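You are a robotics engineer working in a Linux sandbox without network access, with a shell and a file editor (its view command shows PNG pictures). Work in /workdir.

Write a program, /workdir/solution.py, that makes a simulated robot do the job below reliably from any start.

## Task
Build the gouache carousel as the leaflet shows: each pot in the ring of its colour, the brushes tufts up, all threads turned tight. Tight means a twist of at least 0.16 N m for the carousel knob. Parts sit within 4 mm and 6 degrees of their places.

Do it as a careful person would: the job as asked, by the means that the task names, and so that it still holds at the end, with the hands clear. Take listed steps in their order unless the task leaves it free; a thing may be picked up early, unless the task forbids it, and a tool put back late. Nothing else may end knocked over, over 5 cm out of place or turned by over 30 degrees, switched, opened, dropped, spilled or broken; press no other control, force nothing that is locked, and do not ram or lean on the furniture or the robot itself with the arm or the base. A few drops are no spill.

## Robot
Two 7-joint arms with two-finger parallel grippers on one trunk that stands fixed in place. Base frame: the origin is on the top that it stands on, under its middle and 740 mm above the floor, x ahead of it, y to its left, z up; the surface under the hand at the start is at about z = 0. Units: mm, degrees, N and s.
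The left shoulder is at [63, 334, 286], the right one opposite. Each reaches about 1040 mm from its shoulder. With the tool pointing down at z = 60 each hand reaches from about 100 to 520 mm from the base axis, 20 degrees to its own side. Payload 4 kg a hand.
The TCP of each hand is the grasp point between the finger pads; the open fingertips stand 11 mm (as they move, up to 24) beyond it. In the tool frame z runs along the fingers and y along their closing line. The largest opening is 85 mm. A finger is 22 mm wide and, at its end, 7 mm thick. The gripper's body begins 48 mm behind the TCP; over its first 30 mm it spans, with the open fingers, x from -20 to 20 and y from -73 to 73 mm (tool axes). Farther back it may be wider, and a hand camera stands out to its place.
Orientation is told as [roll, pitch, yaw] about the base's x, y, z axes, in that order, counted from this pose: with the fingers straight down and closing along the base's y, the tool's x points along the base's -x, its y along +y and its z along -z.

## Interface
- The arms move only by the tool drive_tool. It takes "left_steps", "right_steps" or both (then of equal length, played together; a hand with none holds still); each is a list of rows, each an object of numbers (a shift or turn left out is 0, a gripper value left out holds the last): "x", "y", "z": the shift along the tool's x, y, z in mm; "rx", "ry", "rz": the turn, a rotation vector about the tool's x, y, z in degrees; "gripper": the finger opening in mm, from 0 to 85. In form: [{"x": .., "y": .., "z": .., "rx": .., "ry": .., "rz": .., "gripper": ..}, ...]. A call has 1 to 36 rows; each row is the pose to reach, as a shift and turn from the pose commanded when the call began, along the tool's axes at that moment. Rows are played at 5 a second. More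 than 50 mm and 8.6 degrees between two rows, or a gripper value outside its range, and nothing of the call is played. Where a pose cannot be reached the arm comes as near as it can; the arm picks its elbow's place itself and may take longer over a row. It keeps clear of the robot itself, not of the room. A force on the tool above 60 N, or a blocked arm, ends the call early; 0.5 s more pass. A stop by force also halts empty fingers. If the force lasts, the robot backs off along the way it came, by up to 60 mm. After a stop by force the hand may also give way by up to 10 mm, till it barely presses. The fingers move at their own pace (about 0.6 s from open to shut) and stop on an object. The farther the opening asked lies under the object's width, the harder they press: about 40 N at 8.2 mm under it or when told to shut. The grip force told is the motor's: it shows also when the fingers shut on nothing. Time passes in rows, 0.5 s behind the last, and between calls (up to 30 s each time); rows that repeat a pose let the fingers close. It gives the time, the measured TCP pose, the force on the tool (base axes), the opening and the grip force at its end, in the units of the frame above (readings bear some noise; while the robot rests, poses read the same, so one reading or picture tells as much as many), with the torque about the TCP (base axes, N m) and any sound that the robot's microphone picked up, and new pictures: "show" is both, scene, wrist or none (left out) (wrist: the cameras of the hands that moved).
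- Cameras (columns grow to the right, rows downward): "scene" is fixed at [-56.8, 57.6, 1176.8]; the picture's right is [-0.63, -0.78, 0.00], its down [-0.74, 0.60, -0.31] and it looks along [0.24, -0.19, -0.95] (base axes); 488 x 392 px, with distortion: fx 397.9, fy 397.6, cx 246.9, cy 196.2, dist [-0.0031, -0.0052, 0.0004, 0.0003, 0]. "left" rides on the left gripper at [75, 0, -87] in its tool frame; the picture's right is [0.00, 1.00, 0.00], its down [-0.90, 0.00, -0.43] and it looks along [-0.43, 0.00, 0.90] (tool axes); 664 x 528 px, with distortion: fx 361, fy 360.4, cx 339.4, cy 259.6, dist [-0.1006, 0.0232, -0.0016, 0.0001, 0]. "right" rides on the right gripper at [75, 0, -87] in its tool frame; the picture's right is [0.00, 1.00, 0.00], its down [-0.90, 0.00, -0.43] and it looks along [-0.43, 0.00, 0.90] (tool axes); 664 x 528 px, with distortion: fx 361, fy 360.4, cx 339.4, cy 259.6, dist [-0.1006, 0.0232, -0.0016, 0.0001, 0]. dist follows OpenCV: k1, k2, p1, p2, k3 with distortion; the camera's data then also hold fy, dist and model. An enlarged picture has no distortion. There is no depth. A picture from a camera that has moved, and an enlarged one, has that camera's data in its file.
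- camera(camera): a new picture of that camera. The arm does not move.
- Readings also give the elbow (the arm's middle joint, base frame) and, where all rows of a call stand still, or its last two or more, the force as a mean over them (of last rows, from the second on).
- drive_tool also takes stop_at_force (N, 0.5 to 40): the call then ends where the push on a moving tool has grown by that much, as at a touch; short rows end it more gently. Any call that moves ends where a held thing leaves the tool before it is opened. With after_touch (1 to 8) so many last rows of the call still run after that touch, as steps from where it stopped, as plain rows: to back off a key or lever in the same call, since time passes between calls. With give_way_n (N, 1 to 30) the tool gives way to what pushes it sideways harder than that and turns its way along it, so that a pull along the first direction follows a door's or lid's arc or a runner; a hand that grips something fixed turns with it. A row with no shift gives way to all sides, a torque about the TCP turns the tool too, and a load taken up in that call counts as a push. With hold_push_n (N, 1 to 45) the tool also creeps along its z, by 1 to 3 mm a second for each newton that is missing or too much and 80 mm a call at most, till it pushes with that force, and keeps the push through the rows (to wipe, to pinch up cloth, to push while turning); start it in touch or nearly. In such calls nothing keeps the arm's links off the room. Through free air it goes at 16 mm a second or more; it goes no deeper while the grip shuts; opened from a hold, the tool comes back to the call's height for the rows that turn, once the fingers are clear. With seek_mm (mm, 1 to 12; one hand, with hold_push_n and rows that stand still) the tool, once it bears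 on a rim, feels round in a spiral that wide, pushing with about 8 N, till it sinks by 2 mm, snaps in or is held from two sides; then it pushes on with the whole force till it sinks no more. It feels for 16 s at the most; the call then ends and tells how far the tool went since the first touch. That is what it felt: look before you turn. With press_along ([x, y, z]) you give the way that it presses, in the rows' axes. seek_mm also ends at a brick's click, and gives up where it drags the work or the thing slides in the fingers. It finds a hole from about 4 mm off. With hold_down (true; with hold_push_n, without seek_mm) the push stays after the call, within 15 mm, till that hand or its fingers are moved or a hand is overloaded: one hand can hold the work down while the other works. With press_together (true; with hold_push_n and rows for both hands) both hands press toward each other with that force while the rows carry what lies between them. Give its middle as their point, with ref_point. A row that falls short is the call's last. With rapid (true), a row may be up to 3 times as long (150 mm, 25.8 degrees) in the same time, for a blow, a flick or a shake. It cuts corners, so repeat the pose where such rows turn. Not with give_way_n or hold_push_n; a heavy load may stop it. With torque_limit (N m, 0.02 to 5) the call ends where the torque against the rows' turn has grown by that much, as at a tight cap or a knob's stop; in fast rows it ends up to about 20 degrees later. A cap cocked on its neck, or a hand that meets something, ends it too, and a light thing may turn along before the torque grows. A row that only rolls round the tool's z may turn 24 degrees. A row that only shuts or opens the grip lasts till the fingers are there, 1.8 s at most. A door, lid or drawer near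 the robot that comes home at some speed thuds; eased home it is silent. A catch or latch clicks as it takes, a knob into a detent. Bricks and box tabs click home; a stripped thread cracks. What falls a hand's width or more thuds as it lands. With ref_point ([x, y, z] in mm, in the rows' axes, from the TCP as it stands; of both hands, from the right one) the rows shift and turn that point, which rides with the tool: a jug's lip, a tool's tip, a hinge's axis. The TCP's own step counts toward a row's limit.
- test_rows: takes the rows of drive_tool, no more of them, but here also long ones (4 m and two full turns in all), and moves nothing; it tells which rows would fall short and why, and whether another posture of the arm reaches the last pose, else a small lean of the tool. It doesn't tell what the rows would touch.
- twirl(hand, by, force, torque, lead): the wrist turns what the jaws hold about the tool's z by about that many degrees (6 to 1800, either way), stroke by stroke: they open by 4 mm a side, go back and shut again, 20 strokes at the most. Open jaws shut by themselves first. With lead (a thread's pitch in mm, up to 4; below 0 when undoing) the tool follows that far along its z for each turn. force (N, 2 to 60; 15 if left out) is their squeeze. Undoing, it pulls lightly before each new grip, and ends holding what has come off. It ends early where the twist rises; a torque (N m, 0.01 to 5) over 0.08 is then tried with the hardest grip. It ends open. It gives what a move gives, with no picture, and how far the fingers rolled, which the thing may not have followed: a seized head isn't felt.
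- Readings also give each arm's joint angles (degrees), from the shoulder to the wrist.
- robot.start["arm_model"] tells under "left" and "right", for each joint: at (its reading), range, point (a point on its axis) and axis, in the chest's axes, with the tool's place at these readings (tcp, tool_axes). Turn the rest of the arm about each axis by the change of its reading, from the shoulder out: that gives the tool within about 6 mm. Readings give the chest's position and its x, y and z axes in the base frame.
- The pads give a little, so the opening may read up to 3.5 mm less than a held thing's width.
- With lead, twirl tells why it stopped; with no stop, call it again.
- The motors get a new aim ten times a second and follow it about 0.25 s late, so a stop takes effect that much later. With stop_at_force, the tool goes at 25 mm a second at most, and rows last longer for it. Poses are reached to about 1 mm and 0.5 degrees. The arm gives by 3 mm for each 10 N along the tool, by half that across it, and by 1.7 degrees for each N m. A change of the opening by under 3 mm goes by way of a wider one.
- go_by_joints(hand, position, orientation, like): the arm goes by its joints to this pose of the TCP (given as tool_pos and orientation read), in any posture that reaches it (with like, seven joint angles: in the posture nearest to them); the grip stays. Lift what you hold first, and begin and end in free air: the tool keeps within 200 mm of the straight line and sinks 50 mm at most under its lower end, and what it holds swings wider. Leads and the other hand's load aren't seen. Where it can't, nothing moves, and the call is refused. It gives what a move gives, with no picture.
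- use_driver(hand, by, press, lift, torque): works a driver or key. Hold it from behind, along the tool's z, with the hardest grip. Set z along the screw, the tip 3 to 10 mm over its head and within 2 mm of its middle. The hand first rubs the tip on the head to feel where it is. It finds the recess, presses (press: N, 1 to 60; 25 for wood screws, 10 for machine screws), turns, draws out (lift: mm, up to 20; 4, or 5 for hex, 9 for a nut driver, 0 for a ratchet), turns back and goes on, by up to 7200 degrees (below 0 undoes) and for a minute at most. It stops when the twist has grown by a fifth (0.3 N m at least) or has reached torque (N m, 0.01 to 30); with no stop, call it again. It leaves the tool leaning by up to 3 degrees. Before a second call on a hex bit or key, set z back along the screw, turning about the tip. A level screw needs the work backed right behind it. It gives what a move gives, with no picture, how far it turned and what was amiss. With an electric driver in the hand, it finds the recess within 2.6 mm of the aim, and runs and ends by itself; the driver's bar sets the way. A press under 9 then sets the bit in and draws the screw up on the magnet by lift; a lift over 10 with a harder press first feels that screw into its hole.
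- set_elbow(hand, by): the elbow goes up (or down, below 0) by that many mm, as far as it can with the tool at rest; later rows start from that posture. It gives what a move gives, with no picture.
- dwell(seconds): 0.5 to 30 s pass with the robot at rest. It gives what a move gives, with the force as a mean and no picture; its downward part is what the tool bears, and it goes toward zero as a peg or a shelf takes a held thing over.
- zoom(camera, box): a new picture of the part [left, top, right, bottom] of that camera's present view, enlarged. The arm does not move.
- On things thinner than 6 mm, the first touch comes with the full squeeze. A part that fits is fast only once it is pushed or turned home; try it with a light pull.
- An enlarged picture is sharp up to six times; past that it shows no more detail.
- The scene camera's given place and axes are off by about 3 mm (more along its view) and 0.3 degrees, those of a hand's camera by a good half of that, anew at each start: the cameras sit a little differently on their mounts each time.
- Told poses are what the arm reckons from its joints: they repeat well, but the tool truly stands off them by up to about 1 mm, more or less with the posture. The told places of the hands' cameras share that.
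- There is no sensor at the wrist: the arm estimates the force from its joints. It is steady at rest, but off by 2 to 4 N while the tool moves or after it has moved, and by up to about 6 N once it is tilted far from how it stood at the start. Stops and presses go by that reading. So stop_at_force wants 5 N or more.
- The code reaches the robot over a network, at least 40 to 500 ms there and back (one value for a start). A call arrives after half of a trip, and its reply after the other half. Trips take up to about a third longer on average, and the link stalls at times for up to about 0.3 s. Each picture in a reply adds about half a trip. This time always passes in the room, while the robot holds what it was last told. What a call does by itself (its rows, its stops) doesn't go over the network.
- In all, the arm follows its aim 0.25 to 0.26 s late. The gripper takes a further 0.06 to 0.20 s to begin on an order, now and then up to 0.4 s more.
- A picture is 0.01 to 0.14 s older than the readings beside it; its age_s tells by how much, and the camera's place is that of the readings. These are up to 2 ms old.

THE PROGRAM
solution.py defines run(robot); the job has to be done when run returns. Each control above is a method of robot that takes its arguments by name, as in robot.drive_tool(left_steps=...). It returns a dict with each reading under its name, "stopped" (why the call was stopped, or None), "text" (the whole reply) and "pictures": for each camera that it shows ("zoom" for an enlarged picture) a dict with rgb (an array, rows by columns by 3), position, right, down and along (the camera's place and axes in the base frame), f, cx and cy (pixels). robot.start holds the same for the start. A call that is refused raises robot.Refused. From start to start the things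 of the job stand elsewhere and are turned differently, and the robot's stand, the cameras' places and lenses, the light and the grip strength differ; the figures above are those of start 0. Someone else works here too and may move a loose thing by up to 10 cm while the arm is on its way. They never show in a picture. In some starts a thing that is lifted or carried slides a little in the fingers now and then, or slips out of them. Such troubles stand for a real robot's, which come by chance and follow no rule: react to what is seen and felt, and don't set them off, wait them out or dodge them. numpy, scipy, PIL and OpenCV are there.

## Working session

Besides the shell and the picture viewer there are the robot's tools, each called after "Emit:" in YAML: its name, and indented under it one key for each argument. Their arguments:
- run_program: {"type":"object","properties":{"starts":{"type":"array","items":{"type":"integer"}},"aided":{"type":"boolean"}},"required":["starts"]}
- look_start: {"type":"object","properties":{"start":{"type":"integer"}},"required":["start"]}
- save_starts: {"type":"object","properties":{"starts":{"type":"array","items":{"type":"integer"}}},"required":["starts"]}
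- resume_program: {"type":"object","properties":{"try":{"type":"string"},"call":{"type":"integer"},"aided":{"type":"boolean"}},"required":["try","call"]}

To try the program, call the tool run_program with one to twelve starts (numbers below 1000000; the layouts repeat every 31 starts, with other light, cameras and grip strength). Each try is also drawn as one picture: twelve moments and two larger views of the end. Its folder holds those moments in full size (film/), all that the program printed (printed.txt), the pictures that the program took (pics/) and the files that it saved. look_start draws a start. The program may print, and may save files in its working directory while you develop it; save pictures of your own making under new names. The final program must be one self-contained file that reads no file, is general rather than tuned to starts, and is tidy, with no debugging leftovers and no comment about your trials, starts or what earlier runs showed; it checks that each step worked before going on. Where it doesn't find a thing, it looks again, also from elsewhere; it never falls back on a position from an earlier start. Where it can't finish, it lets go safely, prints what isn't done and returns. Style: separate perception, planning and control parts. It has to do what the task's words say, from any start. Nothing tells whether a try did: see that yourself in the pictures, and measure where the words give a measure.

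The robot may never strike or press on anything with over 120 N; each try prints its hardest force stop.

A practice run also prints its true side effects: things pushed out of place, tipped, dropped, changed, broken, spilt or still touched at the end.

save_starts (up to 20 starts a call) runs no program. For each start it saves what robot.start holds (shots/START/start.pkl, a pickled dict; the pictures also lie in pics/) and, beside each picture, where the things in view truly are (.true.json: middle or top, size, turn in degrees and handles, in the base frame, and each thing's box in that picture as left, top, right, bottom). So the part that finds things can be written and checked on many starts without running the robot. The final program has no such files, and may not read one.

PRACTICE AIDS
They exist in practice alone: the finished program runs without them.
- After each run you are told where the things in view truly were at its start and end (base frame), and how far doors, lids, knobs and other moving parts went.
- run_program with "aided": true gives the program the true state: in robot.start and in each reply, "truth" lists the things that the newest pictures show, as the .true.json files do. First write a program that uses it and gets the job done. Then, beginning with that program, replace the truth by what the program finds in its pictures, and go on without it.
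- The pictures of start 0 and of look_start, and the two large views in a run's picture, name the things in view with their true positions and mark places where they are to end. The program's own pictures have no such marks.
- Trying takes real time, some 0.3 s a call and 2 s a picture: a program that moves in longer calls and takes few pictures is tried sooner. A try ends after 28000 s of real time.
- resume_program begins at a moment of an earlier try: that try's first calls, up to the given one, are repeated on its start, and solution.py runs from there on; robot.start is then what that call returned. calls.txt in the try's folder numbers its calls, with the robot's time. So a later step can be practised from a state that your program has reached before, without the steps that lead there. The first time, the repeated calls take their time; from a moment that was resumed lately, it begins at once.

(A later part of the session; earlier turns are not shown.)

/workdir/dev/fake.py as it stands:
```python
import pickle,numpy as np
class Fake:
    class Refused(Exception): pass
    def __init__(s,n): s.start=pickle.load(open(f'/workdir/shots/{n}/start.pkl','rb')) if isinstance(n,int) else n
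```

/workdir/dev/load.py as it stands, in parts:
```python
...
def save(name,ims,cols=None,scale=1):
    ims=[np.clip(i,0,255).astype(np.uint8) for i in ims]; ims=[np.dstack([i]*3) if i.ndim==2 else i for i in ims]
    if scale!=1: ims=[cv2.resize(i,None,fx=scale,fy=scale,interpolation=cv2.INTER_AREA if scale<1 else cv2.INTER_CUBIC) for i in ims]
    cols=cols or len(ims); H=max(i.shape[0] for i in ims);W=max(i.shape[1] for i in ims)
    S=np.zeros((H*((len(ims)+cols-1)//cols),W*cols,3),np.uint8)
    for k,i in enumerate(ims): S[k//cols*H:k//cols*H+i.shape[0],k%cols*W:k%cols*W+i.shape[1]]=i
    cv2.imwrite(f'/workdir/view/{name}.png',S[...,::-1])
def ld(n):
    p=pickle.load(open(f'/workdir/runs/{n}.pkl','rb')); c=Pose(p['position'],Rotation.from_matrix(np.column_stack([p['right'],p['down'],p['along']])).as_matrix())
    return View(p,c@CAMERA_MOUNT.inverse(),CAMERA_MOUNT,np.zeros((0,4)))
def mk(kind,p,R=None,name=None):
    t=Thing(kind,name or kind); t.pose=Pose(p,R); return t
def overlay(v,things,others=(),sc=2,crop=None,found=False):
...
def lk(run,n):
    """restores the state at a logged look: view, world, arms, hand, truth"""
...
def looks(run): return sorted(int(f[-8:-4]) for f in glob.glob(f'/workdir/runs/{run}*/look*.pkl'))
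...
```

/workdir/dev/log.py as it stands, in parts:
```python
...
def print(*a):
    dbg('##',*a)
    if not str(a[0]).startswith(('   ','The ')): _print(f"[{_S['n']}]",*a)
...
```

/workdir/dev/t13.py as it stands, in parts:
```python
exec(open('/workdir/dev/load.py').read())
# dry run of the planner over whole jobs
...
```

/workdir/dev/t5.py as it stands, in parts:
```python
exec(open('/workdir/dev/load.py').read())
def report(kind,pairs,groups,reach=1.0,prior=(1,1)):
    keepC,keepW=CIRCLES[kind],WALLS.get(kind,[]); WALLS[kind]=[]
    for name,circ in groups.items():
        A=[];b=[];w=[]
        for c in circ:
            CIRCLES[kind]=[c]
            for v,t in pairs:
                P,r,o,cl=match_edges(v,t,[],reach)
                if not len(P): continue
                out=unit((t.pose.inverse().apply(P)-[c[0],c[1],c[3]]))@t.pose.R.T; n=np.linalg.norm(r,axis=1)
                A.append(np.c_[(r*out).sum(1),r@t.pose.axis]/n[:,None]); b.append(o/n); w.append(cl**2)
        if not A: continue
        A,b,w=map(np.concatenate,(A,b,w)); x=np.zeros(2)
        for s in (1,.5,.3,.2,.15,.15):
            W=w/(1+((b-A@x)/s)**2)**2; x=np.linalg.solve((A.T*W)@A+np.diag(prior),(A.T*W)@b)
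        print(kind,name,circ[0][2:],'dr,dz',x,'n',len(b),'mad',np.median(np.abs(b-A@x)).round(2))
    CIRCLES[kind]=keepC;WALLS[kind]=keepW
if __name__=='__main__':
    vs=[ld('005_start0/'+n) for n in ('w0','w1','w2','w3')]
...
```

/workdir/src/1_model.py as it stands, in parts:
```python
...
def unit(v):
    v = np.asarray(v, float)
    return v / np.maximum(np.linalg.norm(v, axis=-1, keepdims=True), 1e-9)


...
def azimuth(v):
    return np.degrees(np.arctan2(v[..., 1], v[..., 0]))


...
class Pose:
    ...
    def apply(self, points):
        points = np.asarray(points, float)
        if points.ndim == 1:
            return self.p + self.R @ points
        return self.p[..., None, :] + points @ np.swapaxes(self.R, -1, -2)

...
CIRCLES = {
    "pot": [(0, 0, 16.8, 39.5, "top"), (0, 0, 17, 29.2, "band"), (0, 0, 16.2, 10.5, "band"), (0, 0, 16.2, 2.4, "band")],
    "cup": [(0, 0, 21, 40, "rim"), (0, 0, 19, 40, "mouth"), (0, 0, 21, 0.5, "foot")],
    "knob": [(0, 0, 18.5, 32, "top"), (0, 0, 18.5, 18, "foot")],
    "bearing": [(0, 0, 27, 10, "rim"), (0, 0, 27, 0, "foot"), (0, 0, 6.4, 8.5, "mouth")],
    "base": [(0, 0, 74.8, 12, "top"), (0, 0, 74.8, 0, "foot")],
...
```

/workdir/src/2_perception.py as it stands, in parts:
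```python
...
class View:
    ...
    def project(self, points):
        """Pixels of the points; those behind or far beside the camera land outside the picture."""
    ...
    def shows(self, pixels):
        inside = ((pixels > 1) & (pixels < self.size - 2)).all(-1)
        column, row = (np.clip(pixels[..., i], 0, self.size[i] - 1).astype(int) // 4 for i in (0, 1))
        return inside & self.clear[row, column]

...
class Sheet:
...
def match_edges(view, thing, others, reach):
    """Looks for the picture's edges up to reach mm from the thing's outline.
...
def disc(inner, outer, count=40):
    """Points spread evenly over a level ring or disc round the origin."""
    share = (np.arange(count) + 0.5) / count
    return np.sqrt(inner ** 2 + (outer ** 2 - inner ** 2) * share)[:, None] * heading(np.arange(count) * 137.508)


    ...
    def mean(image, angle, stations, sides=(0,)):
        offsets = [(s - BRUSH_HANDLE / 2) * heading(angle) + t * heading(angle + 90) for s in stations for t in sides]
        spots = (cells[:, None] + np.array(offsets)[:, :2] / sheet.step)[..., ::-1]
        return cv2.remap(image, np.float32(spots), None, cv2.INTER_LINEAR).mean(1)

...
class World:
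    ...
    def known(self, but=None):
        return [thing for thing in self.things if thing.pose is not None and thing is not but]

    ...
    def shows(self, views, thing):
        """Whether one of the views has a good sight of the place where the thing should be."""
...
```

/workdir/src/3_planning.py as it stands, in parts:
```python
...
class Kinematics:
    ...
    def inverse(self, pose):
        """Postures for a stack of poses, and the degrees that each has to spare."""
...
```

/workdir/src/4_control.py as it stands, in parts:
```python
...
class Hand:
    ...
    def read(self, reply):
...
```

View /workdir/runs/012_start4/film.png

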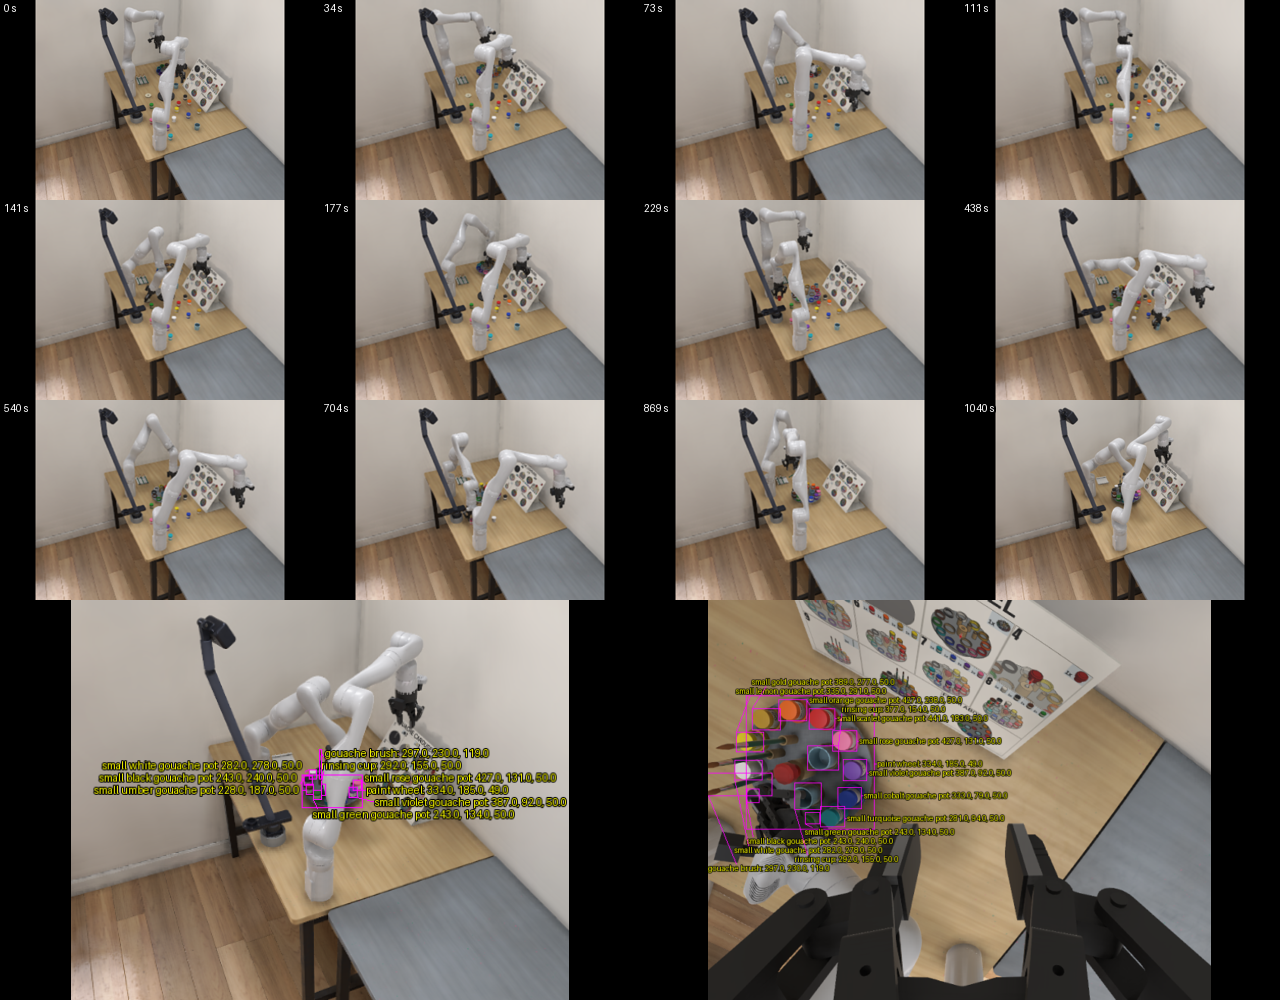

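```bash
cd /workdir; sed -i 's/            print(reply\["text"\])\n//' src/5_job.py; L=runs/012_start4/log.txt; grep -E '^\[(9[6-9]|10[0-9]|11[0-2]) ' $L | grep -v '##' | cut -c1-250; echo; grep -h seated runs/012_start*/log.txt | awk '{$1="";$2="";$3="";$4="";print}' | tr '\n' ';' | cut -c1-3000
```

```text
[96 224s] drive r 3x{'gripper': 28.0} -> [63.7, 97.5, 38.8] e[ 0.4 -0.6 -0.2][-0.2 -0.2  0.1] F [1.0, 0.2, 0.9] w 38.0 28.9   
[97 226s] drive r 4x{'x': -0.1, 'y': 0.1, 'z': -36.0} -> [63.8, 98.2, 75.6] e[0.4 0.2 0.6][-0.2 -0.2  0.1] F [-0.6, -1.4, 0.3] w 38.0 29.4   
[98 226s] drive r 1x{} show=wrist -> [63.8, 98.0, 75.3] e[0.4 0.  0.3][-0.2 -0.2  0.1] F [-0.7, -1.1, 0.3] w 38.0 28.9   
[98 226s]    fit_in_hand sup 0.53 d [-0.44  0.03  1.26] rot [ 0.    0.94 -0.  ] hold [ 0.01  0.03 40.06]
[99 228s] drive r 4x{'x': -0.2, 'y': 0.1, 'z': -68.9, 'rx': 0.1, 'ry': 0.1, 'rz': -0.1} -> [63.2, 97.3, 144.1] e[-0.4 -0.3  0.3][-0.  -0.3 -0. ] F [0.5, 0.6, -0.7] w 38.0 29.3   
[100 229s] go_by l -> [427.3, 427.7, 329.5] e[ 0.1  0.3 -0.5][-0.2 -0.   0. ] F [-1.5, 0.8, -2.0] w 47.3 0.0   
[101 232s] go_by r -> [335.5, 185.5, 168.9] e[ 0.1 -0.3 -0.1][-0.1  0.2 -0.1] F [0.3, -1.5, -1.1] w 38.0 29.2   
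[102 232s] drive r 1x{} show=wrist -> [335.1, 185.5, 169.2] e[-0.3 -0.3  0.2][-0.   0.1 -0. ] F [-0.8, -1.0, -1.2] w 38.0 28.8   
[102 232s]    fit_in_hand sup 0.60 d [ 0.14  0.02 -0.09] rot [ 0.    0.22 -0.  ] hold [ 0.14  0.04 39.96]
[102 232s]    track base [335.15 185.11   0.02] wheel yaw 0.32 axis [0.1  0.11]
[103 234s] drive r 4x{'x': 1.0, 'y': 0.3, 'z': 31.1, 'rx': -0.1, 'ry': -0.2} -> [335.4, 185.7, 138.1] e[-0.5 -0.4  0.3][ 0.2  0.1 -0. ] F [0.4, -1.6, 0.0] w 38.0 28.8   
[104 235s] drive r 1x{} show=wrist -> [335.4, 185.8, 138.2] e[-0.5 -0.3  0.4][ 0.2  0.1 -0. ] F [0.5, -1.7, 0.1] w 38.0 29.0   
[104 235s]    fit_in_hand sup 0.58 d [-0.4  -0.   -0.24] rot [ 0.   -1.08 -0.  ] hold [-0.25  0.04 39.73]
[104 235s]    track base [335.34 185.06   0.01] wheel yaw 0.32 axis [0.07 0.14]
[105 236s] drive r 2x{'x': -0.1, 'y': 0.3, 'z': 9.4, 'rx': -0.1, 'ry': 0.9} -> [336.0, 185.5, 129.2] e[-0.  -0.2  0.7][-0.   0.  -0.1] F [0.4, -0.8, 0.1] w 38.0 29.2   
[106 238s] drive r 9x{'x': -0.2, 'y': -0.4, 'z': 15.5, 'rx': 0.2, 'ry': 0.1, 'rz': -0.1} stop_at_force=6.0 -> [335.8, 185.5, 120.9] e[0. 0. 0.][0. 0. 0.] F [-0.6, -0.2, 0.7] w 38.0 28.9 stopped in row 5 (right hand): the force on the tool changed by 
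[106 238s] TEXT right joints allow a turn about the tool's z of: [200.0, -210.0] | stopped in row 5 (right hand): the force on the tool changed by as much as was asked; the commanded pose now lies on the row's line, as far along as the tool got
[107 302s] twirl r by=1800.0 force=20.0 torque=0.24 lead=1.25 -> [335.6, 184.7, 119.4] e[0. 0. 0.][0. 0. 0.] F [-0.6, -1.4, -0.3] w 56.3 0.2   
[107 302s] TEXT fingers rolled: 900.0 | strokes: 6
[108 362s] twirl r by=1800.0 force=20.0 torque=0.24 lead=1.25 -> [335.1, 185.1, 119.1] e[0. 0. 0.][0. 0. 0.] F [0.3, 0.6, 0.7] w 55.7 0.0   
[108 362s] TEXT fingers rolled: 720.0 | strokes: 5
[109 416s] twirl r by=1800.0 force=20.0 torque=0.24 lead=1.25 -> [335.3, 184.3, 117.1] e[0. 0. 0.][0. 0. 0.] F [0.8, -0.4, -0.2] w 56.3 0.0 the twist at the wrist rose to the torque asked for  
[109 416s] TEXT fingers rolled: 502.0 | strokes: 5 | stopped: the twist at the wrist rose to the torque asked for
[110 417s] drive r 4x{'x': 0.5, 'y': -1.0, 'z': -55.0} -> [335.1, 184.3, 172.4] e[-0.2  0.   0.3][0. 0. 0.] F [-0.2, -0.7, 0.4] w 56.3 0.1   
[111 418s] drive r 1x{} show=wrist -> [335.1, 184.3, 172.0] e[-0.2  0.  -0.1][0. 0. 0.] F [-0.1, -0.7, 1.0] w 56.3 0.0   
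[111 418s]    track base [335.8  184.67  -0.03] wheel yaw 0.20 axis [ 0.14 -0.06]
[111 418s]    choose cost 7 lean 0/0 opening 55.0
[112 420s] drive l 2x{'gripper': 55.0} -> [427.4, 427.5, 329.5] e[ 0.2  0.1 -0.5][-0.1 -0.1 -0.1] F [0.5, 0.0, -0.1] w 55.1 0.1  cpu1.0 

    bearing ring 0.9 [ 0.1 0.3 -0.5] 0.2;    wheel 0.85 [-0. 0. -0.] 0.1;    knob 0.72 [-0.3 -0.2 -0.8] 0.3;    rinsing cup 0.94 [-0.7 0.2 -0.4] 0.4;    rinsing cup 0.92 [-0.1 0.5 -0.5] 0.4;    scarlet pot 0.8 [-0.3 -0.6 -1.5] 0.8;    orange pot 0.77 [-1. -1.2 -1.4] 0.7;    gold pot 0.88 [-1. 0.5 -1.3] 1.1;    lemon pot 0.97 [-0.2 -0.5 -0.9] 0.2;    turquoise pot 0.88 [-0.5 -0.1 -1.3] 1.3;    cobalt pot 0.79 [ 1.1 0.5 -0.6] 1.2;    violet pot 0.69 [-0.7 0.1 -0.4] 0.1;    rose pot 0.68 [-1.2 -1. -1.4] 1.5;    white pot 0.88 [-1.1 0.3 -1.1] 0.3;    black pot 0.86 [ 0. 0.6 -1.5] 1.2;    umber pot 0.92 [-0.2 0.9 -1.4] 1.1;    green pot 0.81 [ 0.1 -1.2 -1.4] 1.1;    bearing ring 0.88 [-0. 0.3 -0.5] 0.0;    wheel 0.8 [ 0. -0. 0.] 0.1;    knob 0.7 [-0.2 0.2 -0.2] 0.1;    rinsing cup 0.92 [ 0.2 0.1 -0.6] 0.5;    rinsing cup 0.82 [-0.3 0.4 -0. ] 0.4;    scarlet pot 0.78 [-0.5 1.1 -1.2] 1.0;    orange pot 0.8 [-0.6 1. -0.8] 1.0;    gold pot 0.68 [-0.9 -0.2 -1. ] 0.5;    lemon pot 0.84 [-0.6 -0.8 -1.8] 1.4;    turquoise pot 0.78 [-0.2 -0.1 -1.1] 0.7;    cobalt pot 0.81 [-0.2 0.1 -1.2] 0.8;    violet pot 0.86 [-0.9 -0.7 -1. ] 1.1;    rose pot 0.83 [-0.6 0.9 -2.2] 1.5;    bearing ring 0.91 [ 0.2 0.4 -0.2] 0.1;    wheel 0.88 [-0. -0. -0.] 0.1;    knob 0.84 [-0.1 -0.1 -0.4] 0.6;    rinsing cup 0.94 [-0. -0.2 -0.5] 0.7;    rinsing cup 0.86 [-0.1 -0.4 -0.2] 0.3;    scarlet pot 0.8 [-0.7 -0.3 -1.5] 0.7;    orange pot 0.89 [-0.7 0.9 -1.4] 1.1;    gold pot 0.81 [-0.7 0.1 -1.7] 1.0;    lemon pot 0.87 [-1.2 0.9 -1. ] 1.4;    turquoise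 pot 0.79 [-0.3 0.3 -0.4] 0.2;    cobalt pot 0.85 [-1.3 0.5 -1.4] 1.0;    violet pot 0.84 [-0.4 0.2 -1.4] 1.0;    rose pot 0.85 [-0.8 -0.2 -1.7] 1.8;    white pot 0.76 [-1. -0.6 -1.7] 1.1;    black pot 0.73 [-0.1 -0.4 -1.7] 0.4;    umber pot 0.73 [-0.5 -0.7 -2.1] 1.4;    green pot 0.67 [ 0.3 -0.5 -2. ] 0.4;    brush 0.65 [ 0.1 -0.2 0.4] 0.6;    brush 0.71 [-0.6 -1.1 1.2] 1.4;    brush 0.73 [-0.1 1.3 1. ] 1.3;    bearing ring 0.86 [ 0.2 -0.6 -0.7] 0.2;    wheel 0.87 [-0. -0. 0.] 0.1;    knob 0.82 [-0.5 0.4 -0.9] 0.2;    rinsing cup 0.93 [-0.1 0.3 -0.4] 0.2;    rinsing cup 0.9 [-0.2 0.2 -0.3] 0.5;    scarlet pot 0.82 [-0.3 -0.4 -2.1] 0.3;    orange pot 0.86 [-0.4 0.7 -1.6] 0.8;    gold pot 0.84 [-0.4 0. -1.5] 0.0;    lemon pot 0.74 [-0.9 -0.9 -1.2] 1.2;
```

```bash
cd /workdir && grep -E '^\[(31[6-9]|32[0-7]) ' runs/012_start12/log.txt | cut -c1-270; echo; grep -E '^\[(31[1-9]|320) ' runs/012_start7/log.txt | cut -c1-270; echo; for s in 1 4 7 12; do grep fit_in_hand runs/012_start$s/log.txt | python3 -c "
import sys,re,numpy as np
r=[]
for l in sys.stdin:
    a=[np.array(x.split(),float) for x in re.findall(r'\[([-\d. ]+)\]',l.split('sup')[1])]; s=float(l.split('sup')[1].split()[0])
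    r.append(s)
    if abs(a[0]).max()>2 or abs(a[1]).max()>2.5 or s<.5: print('  ',l.strip()[:110])
print($s,len(r),np.percentile(r,[0,10,50]))"; done
```

```text
[316 893s] drive r 9x{'x': 7.8, 'y': 0.6, 'z': 35.7, 'rx': -0.2, 'ry': 0.1} stop_at_force=6.0 -> [249.3, -369.4, 44.8] e[-0.2  0.  -0.1][ 0.1  0.2 -0.1] F [-1.6, -0.3, -0.4] w 47.2 0.0   
[317 895s] drive r 3x{'gripper': 24.0} -> [249.4, -369.4, 44.9] e[-0.1  0.   0. ][ 0.1  0.2 -0.1] F [-1.6, 0.4, -0.5] w 33.2 41.7   
[318 897s] drive r 5x{'x': -7.5, 'y': -0.1, 'z': -35.2} -> [250.0, -369.4, 81.3] e[ 0.6 -0.1  0.4][ 0.1  0.2 -0.1] F [0.6, -2.6, -3.3] w 33.2 42.1   
[319 898s] drive r 1x{} show=wrist -> [249.7, -369.3, 81.2] e[0.3 0.  0.3][ 0.1  0.2 -0.1] F [1.2, -2.0, -3.0] w 33.2 41.8   
[319 898s]    fit_in_hand sup 0.47 d [-0.77  0.19 -0.06] rot [-0.01 -0.39  0.  ] hold [ 6.37  0.19 44.33]
[320 900s] drive r 4x{'x': -14.7, 'z': -67.6, 'rx': -0.2, 'ry': 0.1} -> [248.9, -368.8, 150.2] e[-0.   0.6  0.1][-0.2 -0.1 -0.2] F [-0.1, -1.1, -3.1] w 33.2 41.7   
[321 903s] go_by l -> [561.6, 194.7, 330.0] e[-0.2  0.2 -0. ][-0.1  0.1  0.1] F [-1.7, 0.5, 1.6] w 41.5 0.1   
[322 906s] go_by r -> [359.8, -192.7, 166.8] e[  90.2 -265.5   -3.6][ -0.5  -0.1 -36. ] F [-0.6, -0.4, -2.8] w 26.5 0.2 stopped (right hand): the held thing left the tool; the commanded pose is now the measured one  {'heard': 'thud'}
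[322 906s] TEXT heard: thud | stopped (right hand): the held thing left the tool; the commanded pose is now the measured one
[322 906s] ## Trouble: the white pot slipped out of the fingers
[323 908s] go_by r -> [312.1, -211.9, 217.1] e[-0.1  0.5  0.1][-0.2 -0.1 -0.2] F [-0.7, -0.1, -1.9] w 24.0 0.0   
[324 909s] drive r 1x{} show=wrist -> [312.2, -211.9, 217.0] e[-0.   0.5  0. ][-0.2  0.  -0.1] F [-0.9, 1.2, -1.8] w 24.0 0.2   
[325 913s] go_by r -> [400.9, -265.8, 206.5] e[ 0.3 -0.5 -0. ][-0.2  0.2  0. ] F [-1.1, 0.4, -1.5] w 24.0 0.0   
[326 914s] drive r 1x{} show=wrist -> [400.7, -265.6, 206.7] e[ 0.1 -0.3  0.2][-0.2  0.1  0.1] F [-2.6, -0.6, -3.0] w 24.0 0.0   
[327 918s] go_by l -> [193.8, -120.0, 217.1] e[-0.  -0.1  0.1][-0.  -0.2  0.4] F [-1.5, 1.8, 1.0] w 41.5 0.1   

[311 736s] drive l 9x{'x': -8.0, 'y': -0.5, 'z': 35.0, 'rx': -0.2, 'rz': 0.3} stop_at_force=6.0 -> [226.2, -361.8, 44.6] e[-0.1  0.4 -0.7][ 0.2 -0.2 -0. ] F [-0.3, 0.2, 0.2] w 47.5 0.0   
[312 737s] drive l 3x{'gripper': 24.0} -> [226.1, -362.1, 46.0] e[-0.2  0.1  0.7][-0.3 -0.  -0. ] F [-1.4, -1.3, 2.3] w 33.1 32.8   
[313 738s] drive l 4x{'x': 7.7, 'y': 0.2, 'z': -35.2} -> [226.3, -362.2, 81.4] e[0.  0.2 0.1][ 0.  0. -0.] F [-0.8, -0.1, 0.0] w 33.1 32.9   
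[314 739s] drive l 1x{} show=wrist -> [226.3, -362.2, 81.4] e[0.  0.2 0.1][ 0.  0. -0.] F [-0.7, -0.4, 0.0] w 33.1 33.0   
[314 739s]    fit_in_hand sup 0.94 d [-0.7  -0.06  0.62] rot [ 0.03 -0.59  0.01] hold [-8.25 -0.06 46.05]
[315 740s] drive l 4x{'x': 14.1, 'z': -67.5, 'rx': 0.2, 'rz': -0.1} -> [226.5, -362.3, 150.4] e[ 0.1 -0.3  0.1][-0.1  0.2 -0.1] F [0.5, 0.5, -0.3] w 33.1 33.8   
[316 743s] go_by r -> [252.1, -519.8, 329.6] e[-0.1  0.1 -0.4][-0.1  0.1 -0.2] F [-1.8, 0.6, -3.1] w 41.8 0.1   
[317 746s] go_by l -> [290.8, -51.9, 151.7] e[ 10.6 -47.1   4.7][-0.1 -0.3 -3.4] F [-1.4, 0.4, -0.2] w 23.8 0.1 stopped (left hand): the held thing left the tool; the commanded pose is now the measured one  {'heard': 'thud'}
[317 746s] TEXT heard: thud | stopped (left hand): the held thing left the tool; the commanded pose is now the measured one
[317 746s] ## Trouble: the turquoise pot slipped out of the fingers
[318 748s] go_by l -> [245.7, -12.7, 216.8] e[-0.4 -0.4 -0.2][-0.   0.1 -0.1] F [-1.0, 0.5, 0.2] w 23.8 0.0   
[319 748s] drive l 1x{} show=wrist -> [246.2, -11.9, 217.2] e[0.1 0.4 0.2][ 0.1  0.2 -0.1] F [-1.1, -0.6, 0.5] w 23.8 0.1   
[320 751s] go_by l -> [347.4, 6.8, 206.1] e[ 0.2 -0.4 -0.4][-0.1 -0.2  0.1] F [-0.6, 0.4, -1.5] w 23.8 0.1   

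1 57 [0.56  0.712 0.88 ]
   [396 860s]    fit_in_hand sup 0.76 d [ 1.8  -0.08 -3.88] rot [0.03 0.41 0.05] hold [-74.94  -0.08  59.51]
   [418 909s]    fit_in_hand sup 0.75 d [ 1.45 -0.   -3.64] rot [-0.01  0.38 -0.02] hold [-74.93  -0.    59.67]
   [455 1012s]    fit_in_hand sup 0.73 d [ 1.6  -0.   -3.59] rot [0.04 0.42 0.06] hold [-74.72  -0.    60.69]
4 60 [0.53  0.627 0.845]
   [87 191s]    fit_in_hand sup 0.85 d [-1.87 -0.    5.01] rot [-0.   -0.81 -0.  ] hold [-2.08 -0.   49.91]
   [173 339s]    fit_in_hand sup 0.62 d [ 0.12 -0.1   2.35] rot [-0.    0.36  0.  ] hold [-0.81 -0.16 42.35]
7 40 [0.59  0.675 0.805]
   [81 224s]    fit_in_hand sup 0.88 d [-0.54 -0.18  0.62] rot [ 0.39  0.45 -7.21] hold [-0.59 -0.04 49.41]
   [101 268s]    fit_in_hand sup 0.68 d [1.09 0.1  2.37] rot [ 0.01  0.82 -0.  ] hold [ 0.38  0.17 42.89]
   [319 898s]    fit_in_hand sup 0.47 d [-0.77  0.19 -0.06] rot [-0.01 -0.39  0.  ] hold [ 6.37  0.19 44.33]
12 40 [0.47  0.698 0.84 ]
```

```bash
cd /workdir && cat > dev/v.py <<'EOF'
exec(open('/workdir/dev/load.py').read())
# v.py cols scale run:n ... (overlay of known things; suffix r = raw)
ims=[]
for a in sys.argv[3:]:
    run,ns=a.split(':')
    for n in ns.split(','):
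        raw=n.endswith('r'); k=int(n.rstrip('r')); k=min(x for x in looks(run) if x>=k); v,W,A,h,tr=lk(run,k); sc=float(sys.argv[2])
        T=[t for t in W.known()+([h.carried] if h.load else []) if t.kind in CIRCLES]
        im=cv2.resize(v.raw,None,fx=sc,fy=sc,interpolation=cv2.INTER_AREA if sc<1 else cv2.INTER_CUBIC) if raw else overlay(v,T,T,sc)
        cv2.putText(im,f'{run[4:]} {k}',(4,14),0,.5,(255,255,0),1); ims.append(im)
save('x',ims,int(sys.argv[1]))
EOF
python3 dev/v.py 3 0.75 012_start12:323r,336r 012_start7:318r 012_start1:417,423 012_start4:433
```

```text
(no output)
```

View /workdir/view/x.png

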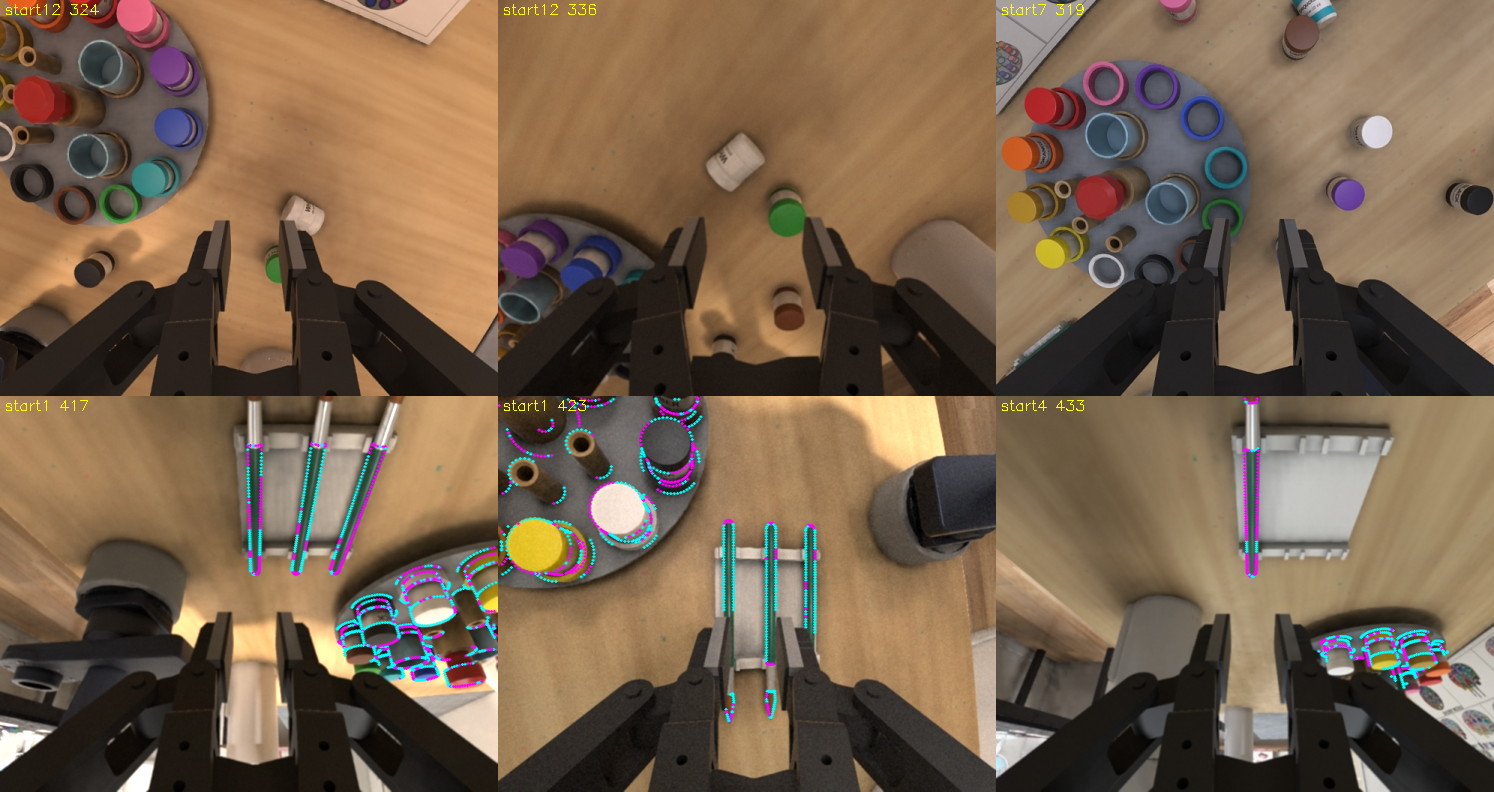

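```bash
cd /workdir && cat > dev/t21.py <<'EOF'
exec(open('/workdir/dev/load.py').read())
def crops(run,ns,c,half,n):
    out=[]
    for k in ns:
        v,W,A,h,tr=lk(run,k); p=np.array(c(W,h) if callable(c) else c,float); uv=v.project(p); d=np.linalg.norm(p-v.pose.p); r=int(half*361/d)
        if v.shows(v.project(p+disc(0,18))).mean()>.9 and (uv>r).all() and (uv<v.size-r).all():
            u=uv.astype(int); out.append((d,azimuth(v.pose.p-p),cv2.resize(v.raw[u[1]-r:u[1]+r,u[0]-r:u[0]+r],(240,240),interpolation=cv2.INTER_CUBIC)))
    out=sorted(out,key=lambda x:x[0])[:3*n]; out.sort(key=lambda x:x[1])
    return [out[int(i)][2] for i in np.linspace(0,len(out)-1,min(n,len(out)))]
ims=crops('012_start12',[n for n in looks('012_start12') if n>322],[307,-277,17],35,6)+crops('012_start7',[n for n in looks('012_start7') if 317<n<500],[351,-185,16],35,6)
for run,ns in (('012_start4',[98,102]),('012_start12',[101]),('012_start4',[117,121,125])):
    for k in ns:
        k=min(x for x in looks(run) if x>=k); v,W,A,h,tr=lk(run,k); ims.append(cv2.resize(v.raw[200:440,220:460],(240,240)))
ims+=[cv2.resize(cv2.imread(f'runs/006_start0/{n}.png')[:,68:596,::-1],(240,240)) for n in ('n0_z0','n1_z0','n0_z1','n1_z1')]+[cv2.resize(cv2.imread(f'runs/007_start0/n0_z0.png')[:,68:596,::-1],(240,240))]
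save('x',ims,6)
EOF
python3 dev/t21.py
```

```text
(no output)
```

View /workdir/view/x.png

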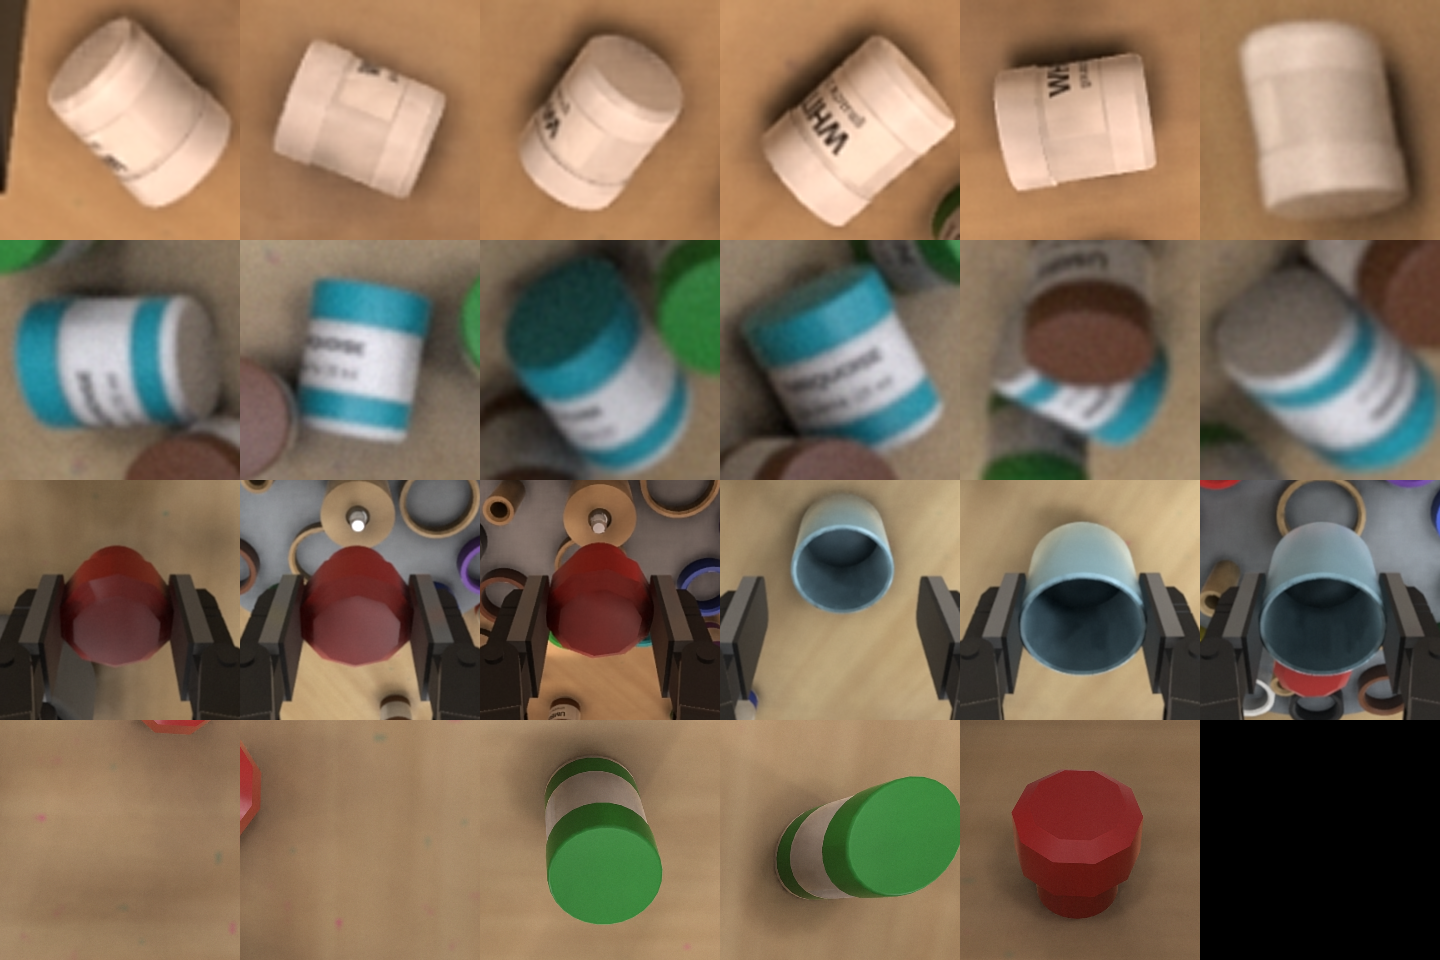

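```bash
cd /workdir && cat > dev/t22.py <<'EOF'
exec(open('/workdir/dev/load.py').read())
src=open('/workdir/dev/t5.py').read(); exec(src[src.index('def report'):src.index('if __name__')])
pairs={}
for run in ('012_start4','012_start1','012_start12','012_start7'):
    prev=None
    for n in looks(run):
        if n>470: break
        v,W,A,h,tr=lk(run,n)
        if h.load and prev is None: pairs.setdefault(h.load[0].kind,[]).append((v,h.carried))
        prev=h.load
CIRCLES['knob']+=[(0,0,12.5,0,'band')]
for kind in ('knob','pot','cup','bearing','brush'):
    print(kind,len(pairs[kind])); report(kind,pairs[kind],{i:[c] for i,c in enumerate(CIRCLES[kind])},2.0 if kind in('knob','brush') else 1.0,(.3,.3))
ims=[overlay(v,[t],sc=1.5) for v,t in pairs['brush'][:2]]
save('x',[i[:,380:640] for i in ims]+[overlay(v,[t],sc=3,crop=40) for v,t in pairs['knob'][:2]])
for v,t in pairs['brush']:
    P,r,o,c=match_edges(v,t,[],1.0); L=t.pose.inverse().apply(P); out=unit(L*[1,1,0])@t.pose.R.T; dr=o/(r*out).sum(1)
    print([np.median(dr[(L[:,2]>a)&(L[:,2]<a+20)&(np.abs((r*out).sum(1))>1)]).round(2) for a in range(5,110,20)])
v=ld('007_start0/n0_z0'); t=mk('knob',[0,0,0]); 
EOF
python3 dev/t22.py 2>&1 | grep -v Warn | sed 's/np.float64//g'
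```

```text
  return _methods._mean(a, axis=axis, dtype=dtype,
  ret = ret.dtype.type(ret / rcount)
knob 5
knob 0 (18.5, 32, 'top') dr,dz [-0.15 -0.18] n 69 mad 0.36
knob 1 (18.5, 18, 'foot') dr,dz [ 0.06 -0.02] n 65 mad 0.4
knob 2 (12.5, 0, 'band') dr,dz [-0.18  0.2 ] n 45 mad 0.15
pot 58
pot 0 (16.8, 39.5, 'top') dr,dz [-0.05 -0.09] n 710 mad 0.12
pot 1 (17, 29.2, 'band') dr,dz [-0.21 -0.47] n 644 mad 0.12
pot 2 (16.2, 10.5, 'band') dr,dz [-0.06  0.12] n 659 mad 0.13
pot 3 (16.2, 2.4, 'band') dr,dz [-0.28 -0.25] n 656 mad 0.19
cup 12
cup 0 (21, 40, 'rim') dr,dz [-0.09 -0.01] n 369 mad 0.17
cup 1 (19, 40, 'mouth') dr,dz [-0.01 -0.21] n 168 mad 0.15
cup 2 (21, 0.5, 'foot') dr,dz [-0.26  0.29] n 156 mad 0.12
bearing 4
bearing 0 (27, 10, 'rim') dr,dz [ 0.17 -0.1 ] n 118 mad 0.12
bearing 1 (27, 0, 'foot') dr,dz [ 0.12 -0.04] n 78 mad 0.1
bearing 2 (6.4, 8.5, 'mouth') dr,dz [0.12 0.27] n 28 mad 0.21
brush 3
brush 0 (2.2, 0, 'foot') dr,dz [ 1.15 -0.29] n 9 mad 0.29
brush 1 (4.2, 126.0, 'band') dr,dz [ 0.04 -0.01] n 15 mad 0.07
brush 2 (3.3, 152, 'band') dr,dz [ 0.24 -0.17] n 21 mad 0.08
[(nan), (nan), (nan), (nan), (nan), (nan)]
[(nan), (nan), (nan), (nan), (nan), (nan)]
[(nan), (nan), (nan), (nan), (nan), (nan)]
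```

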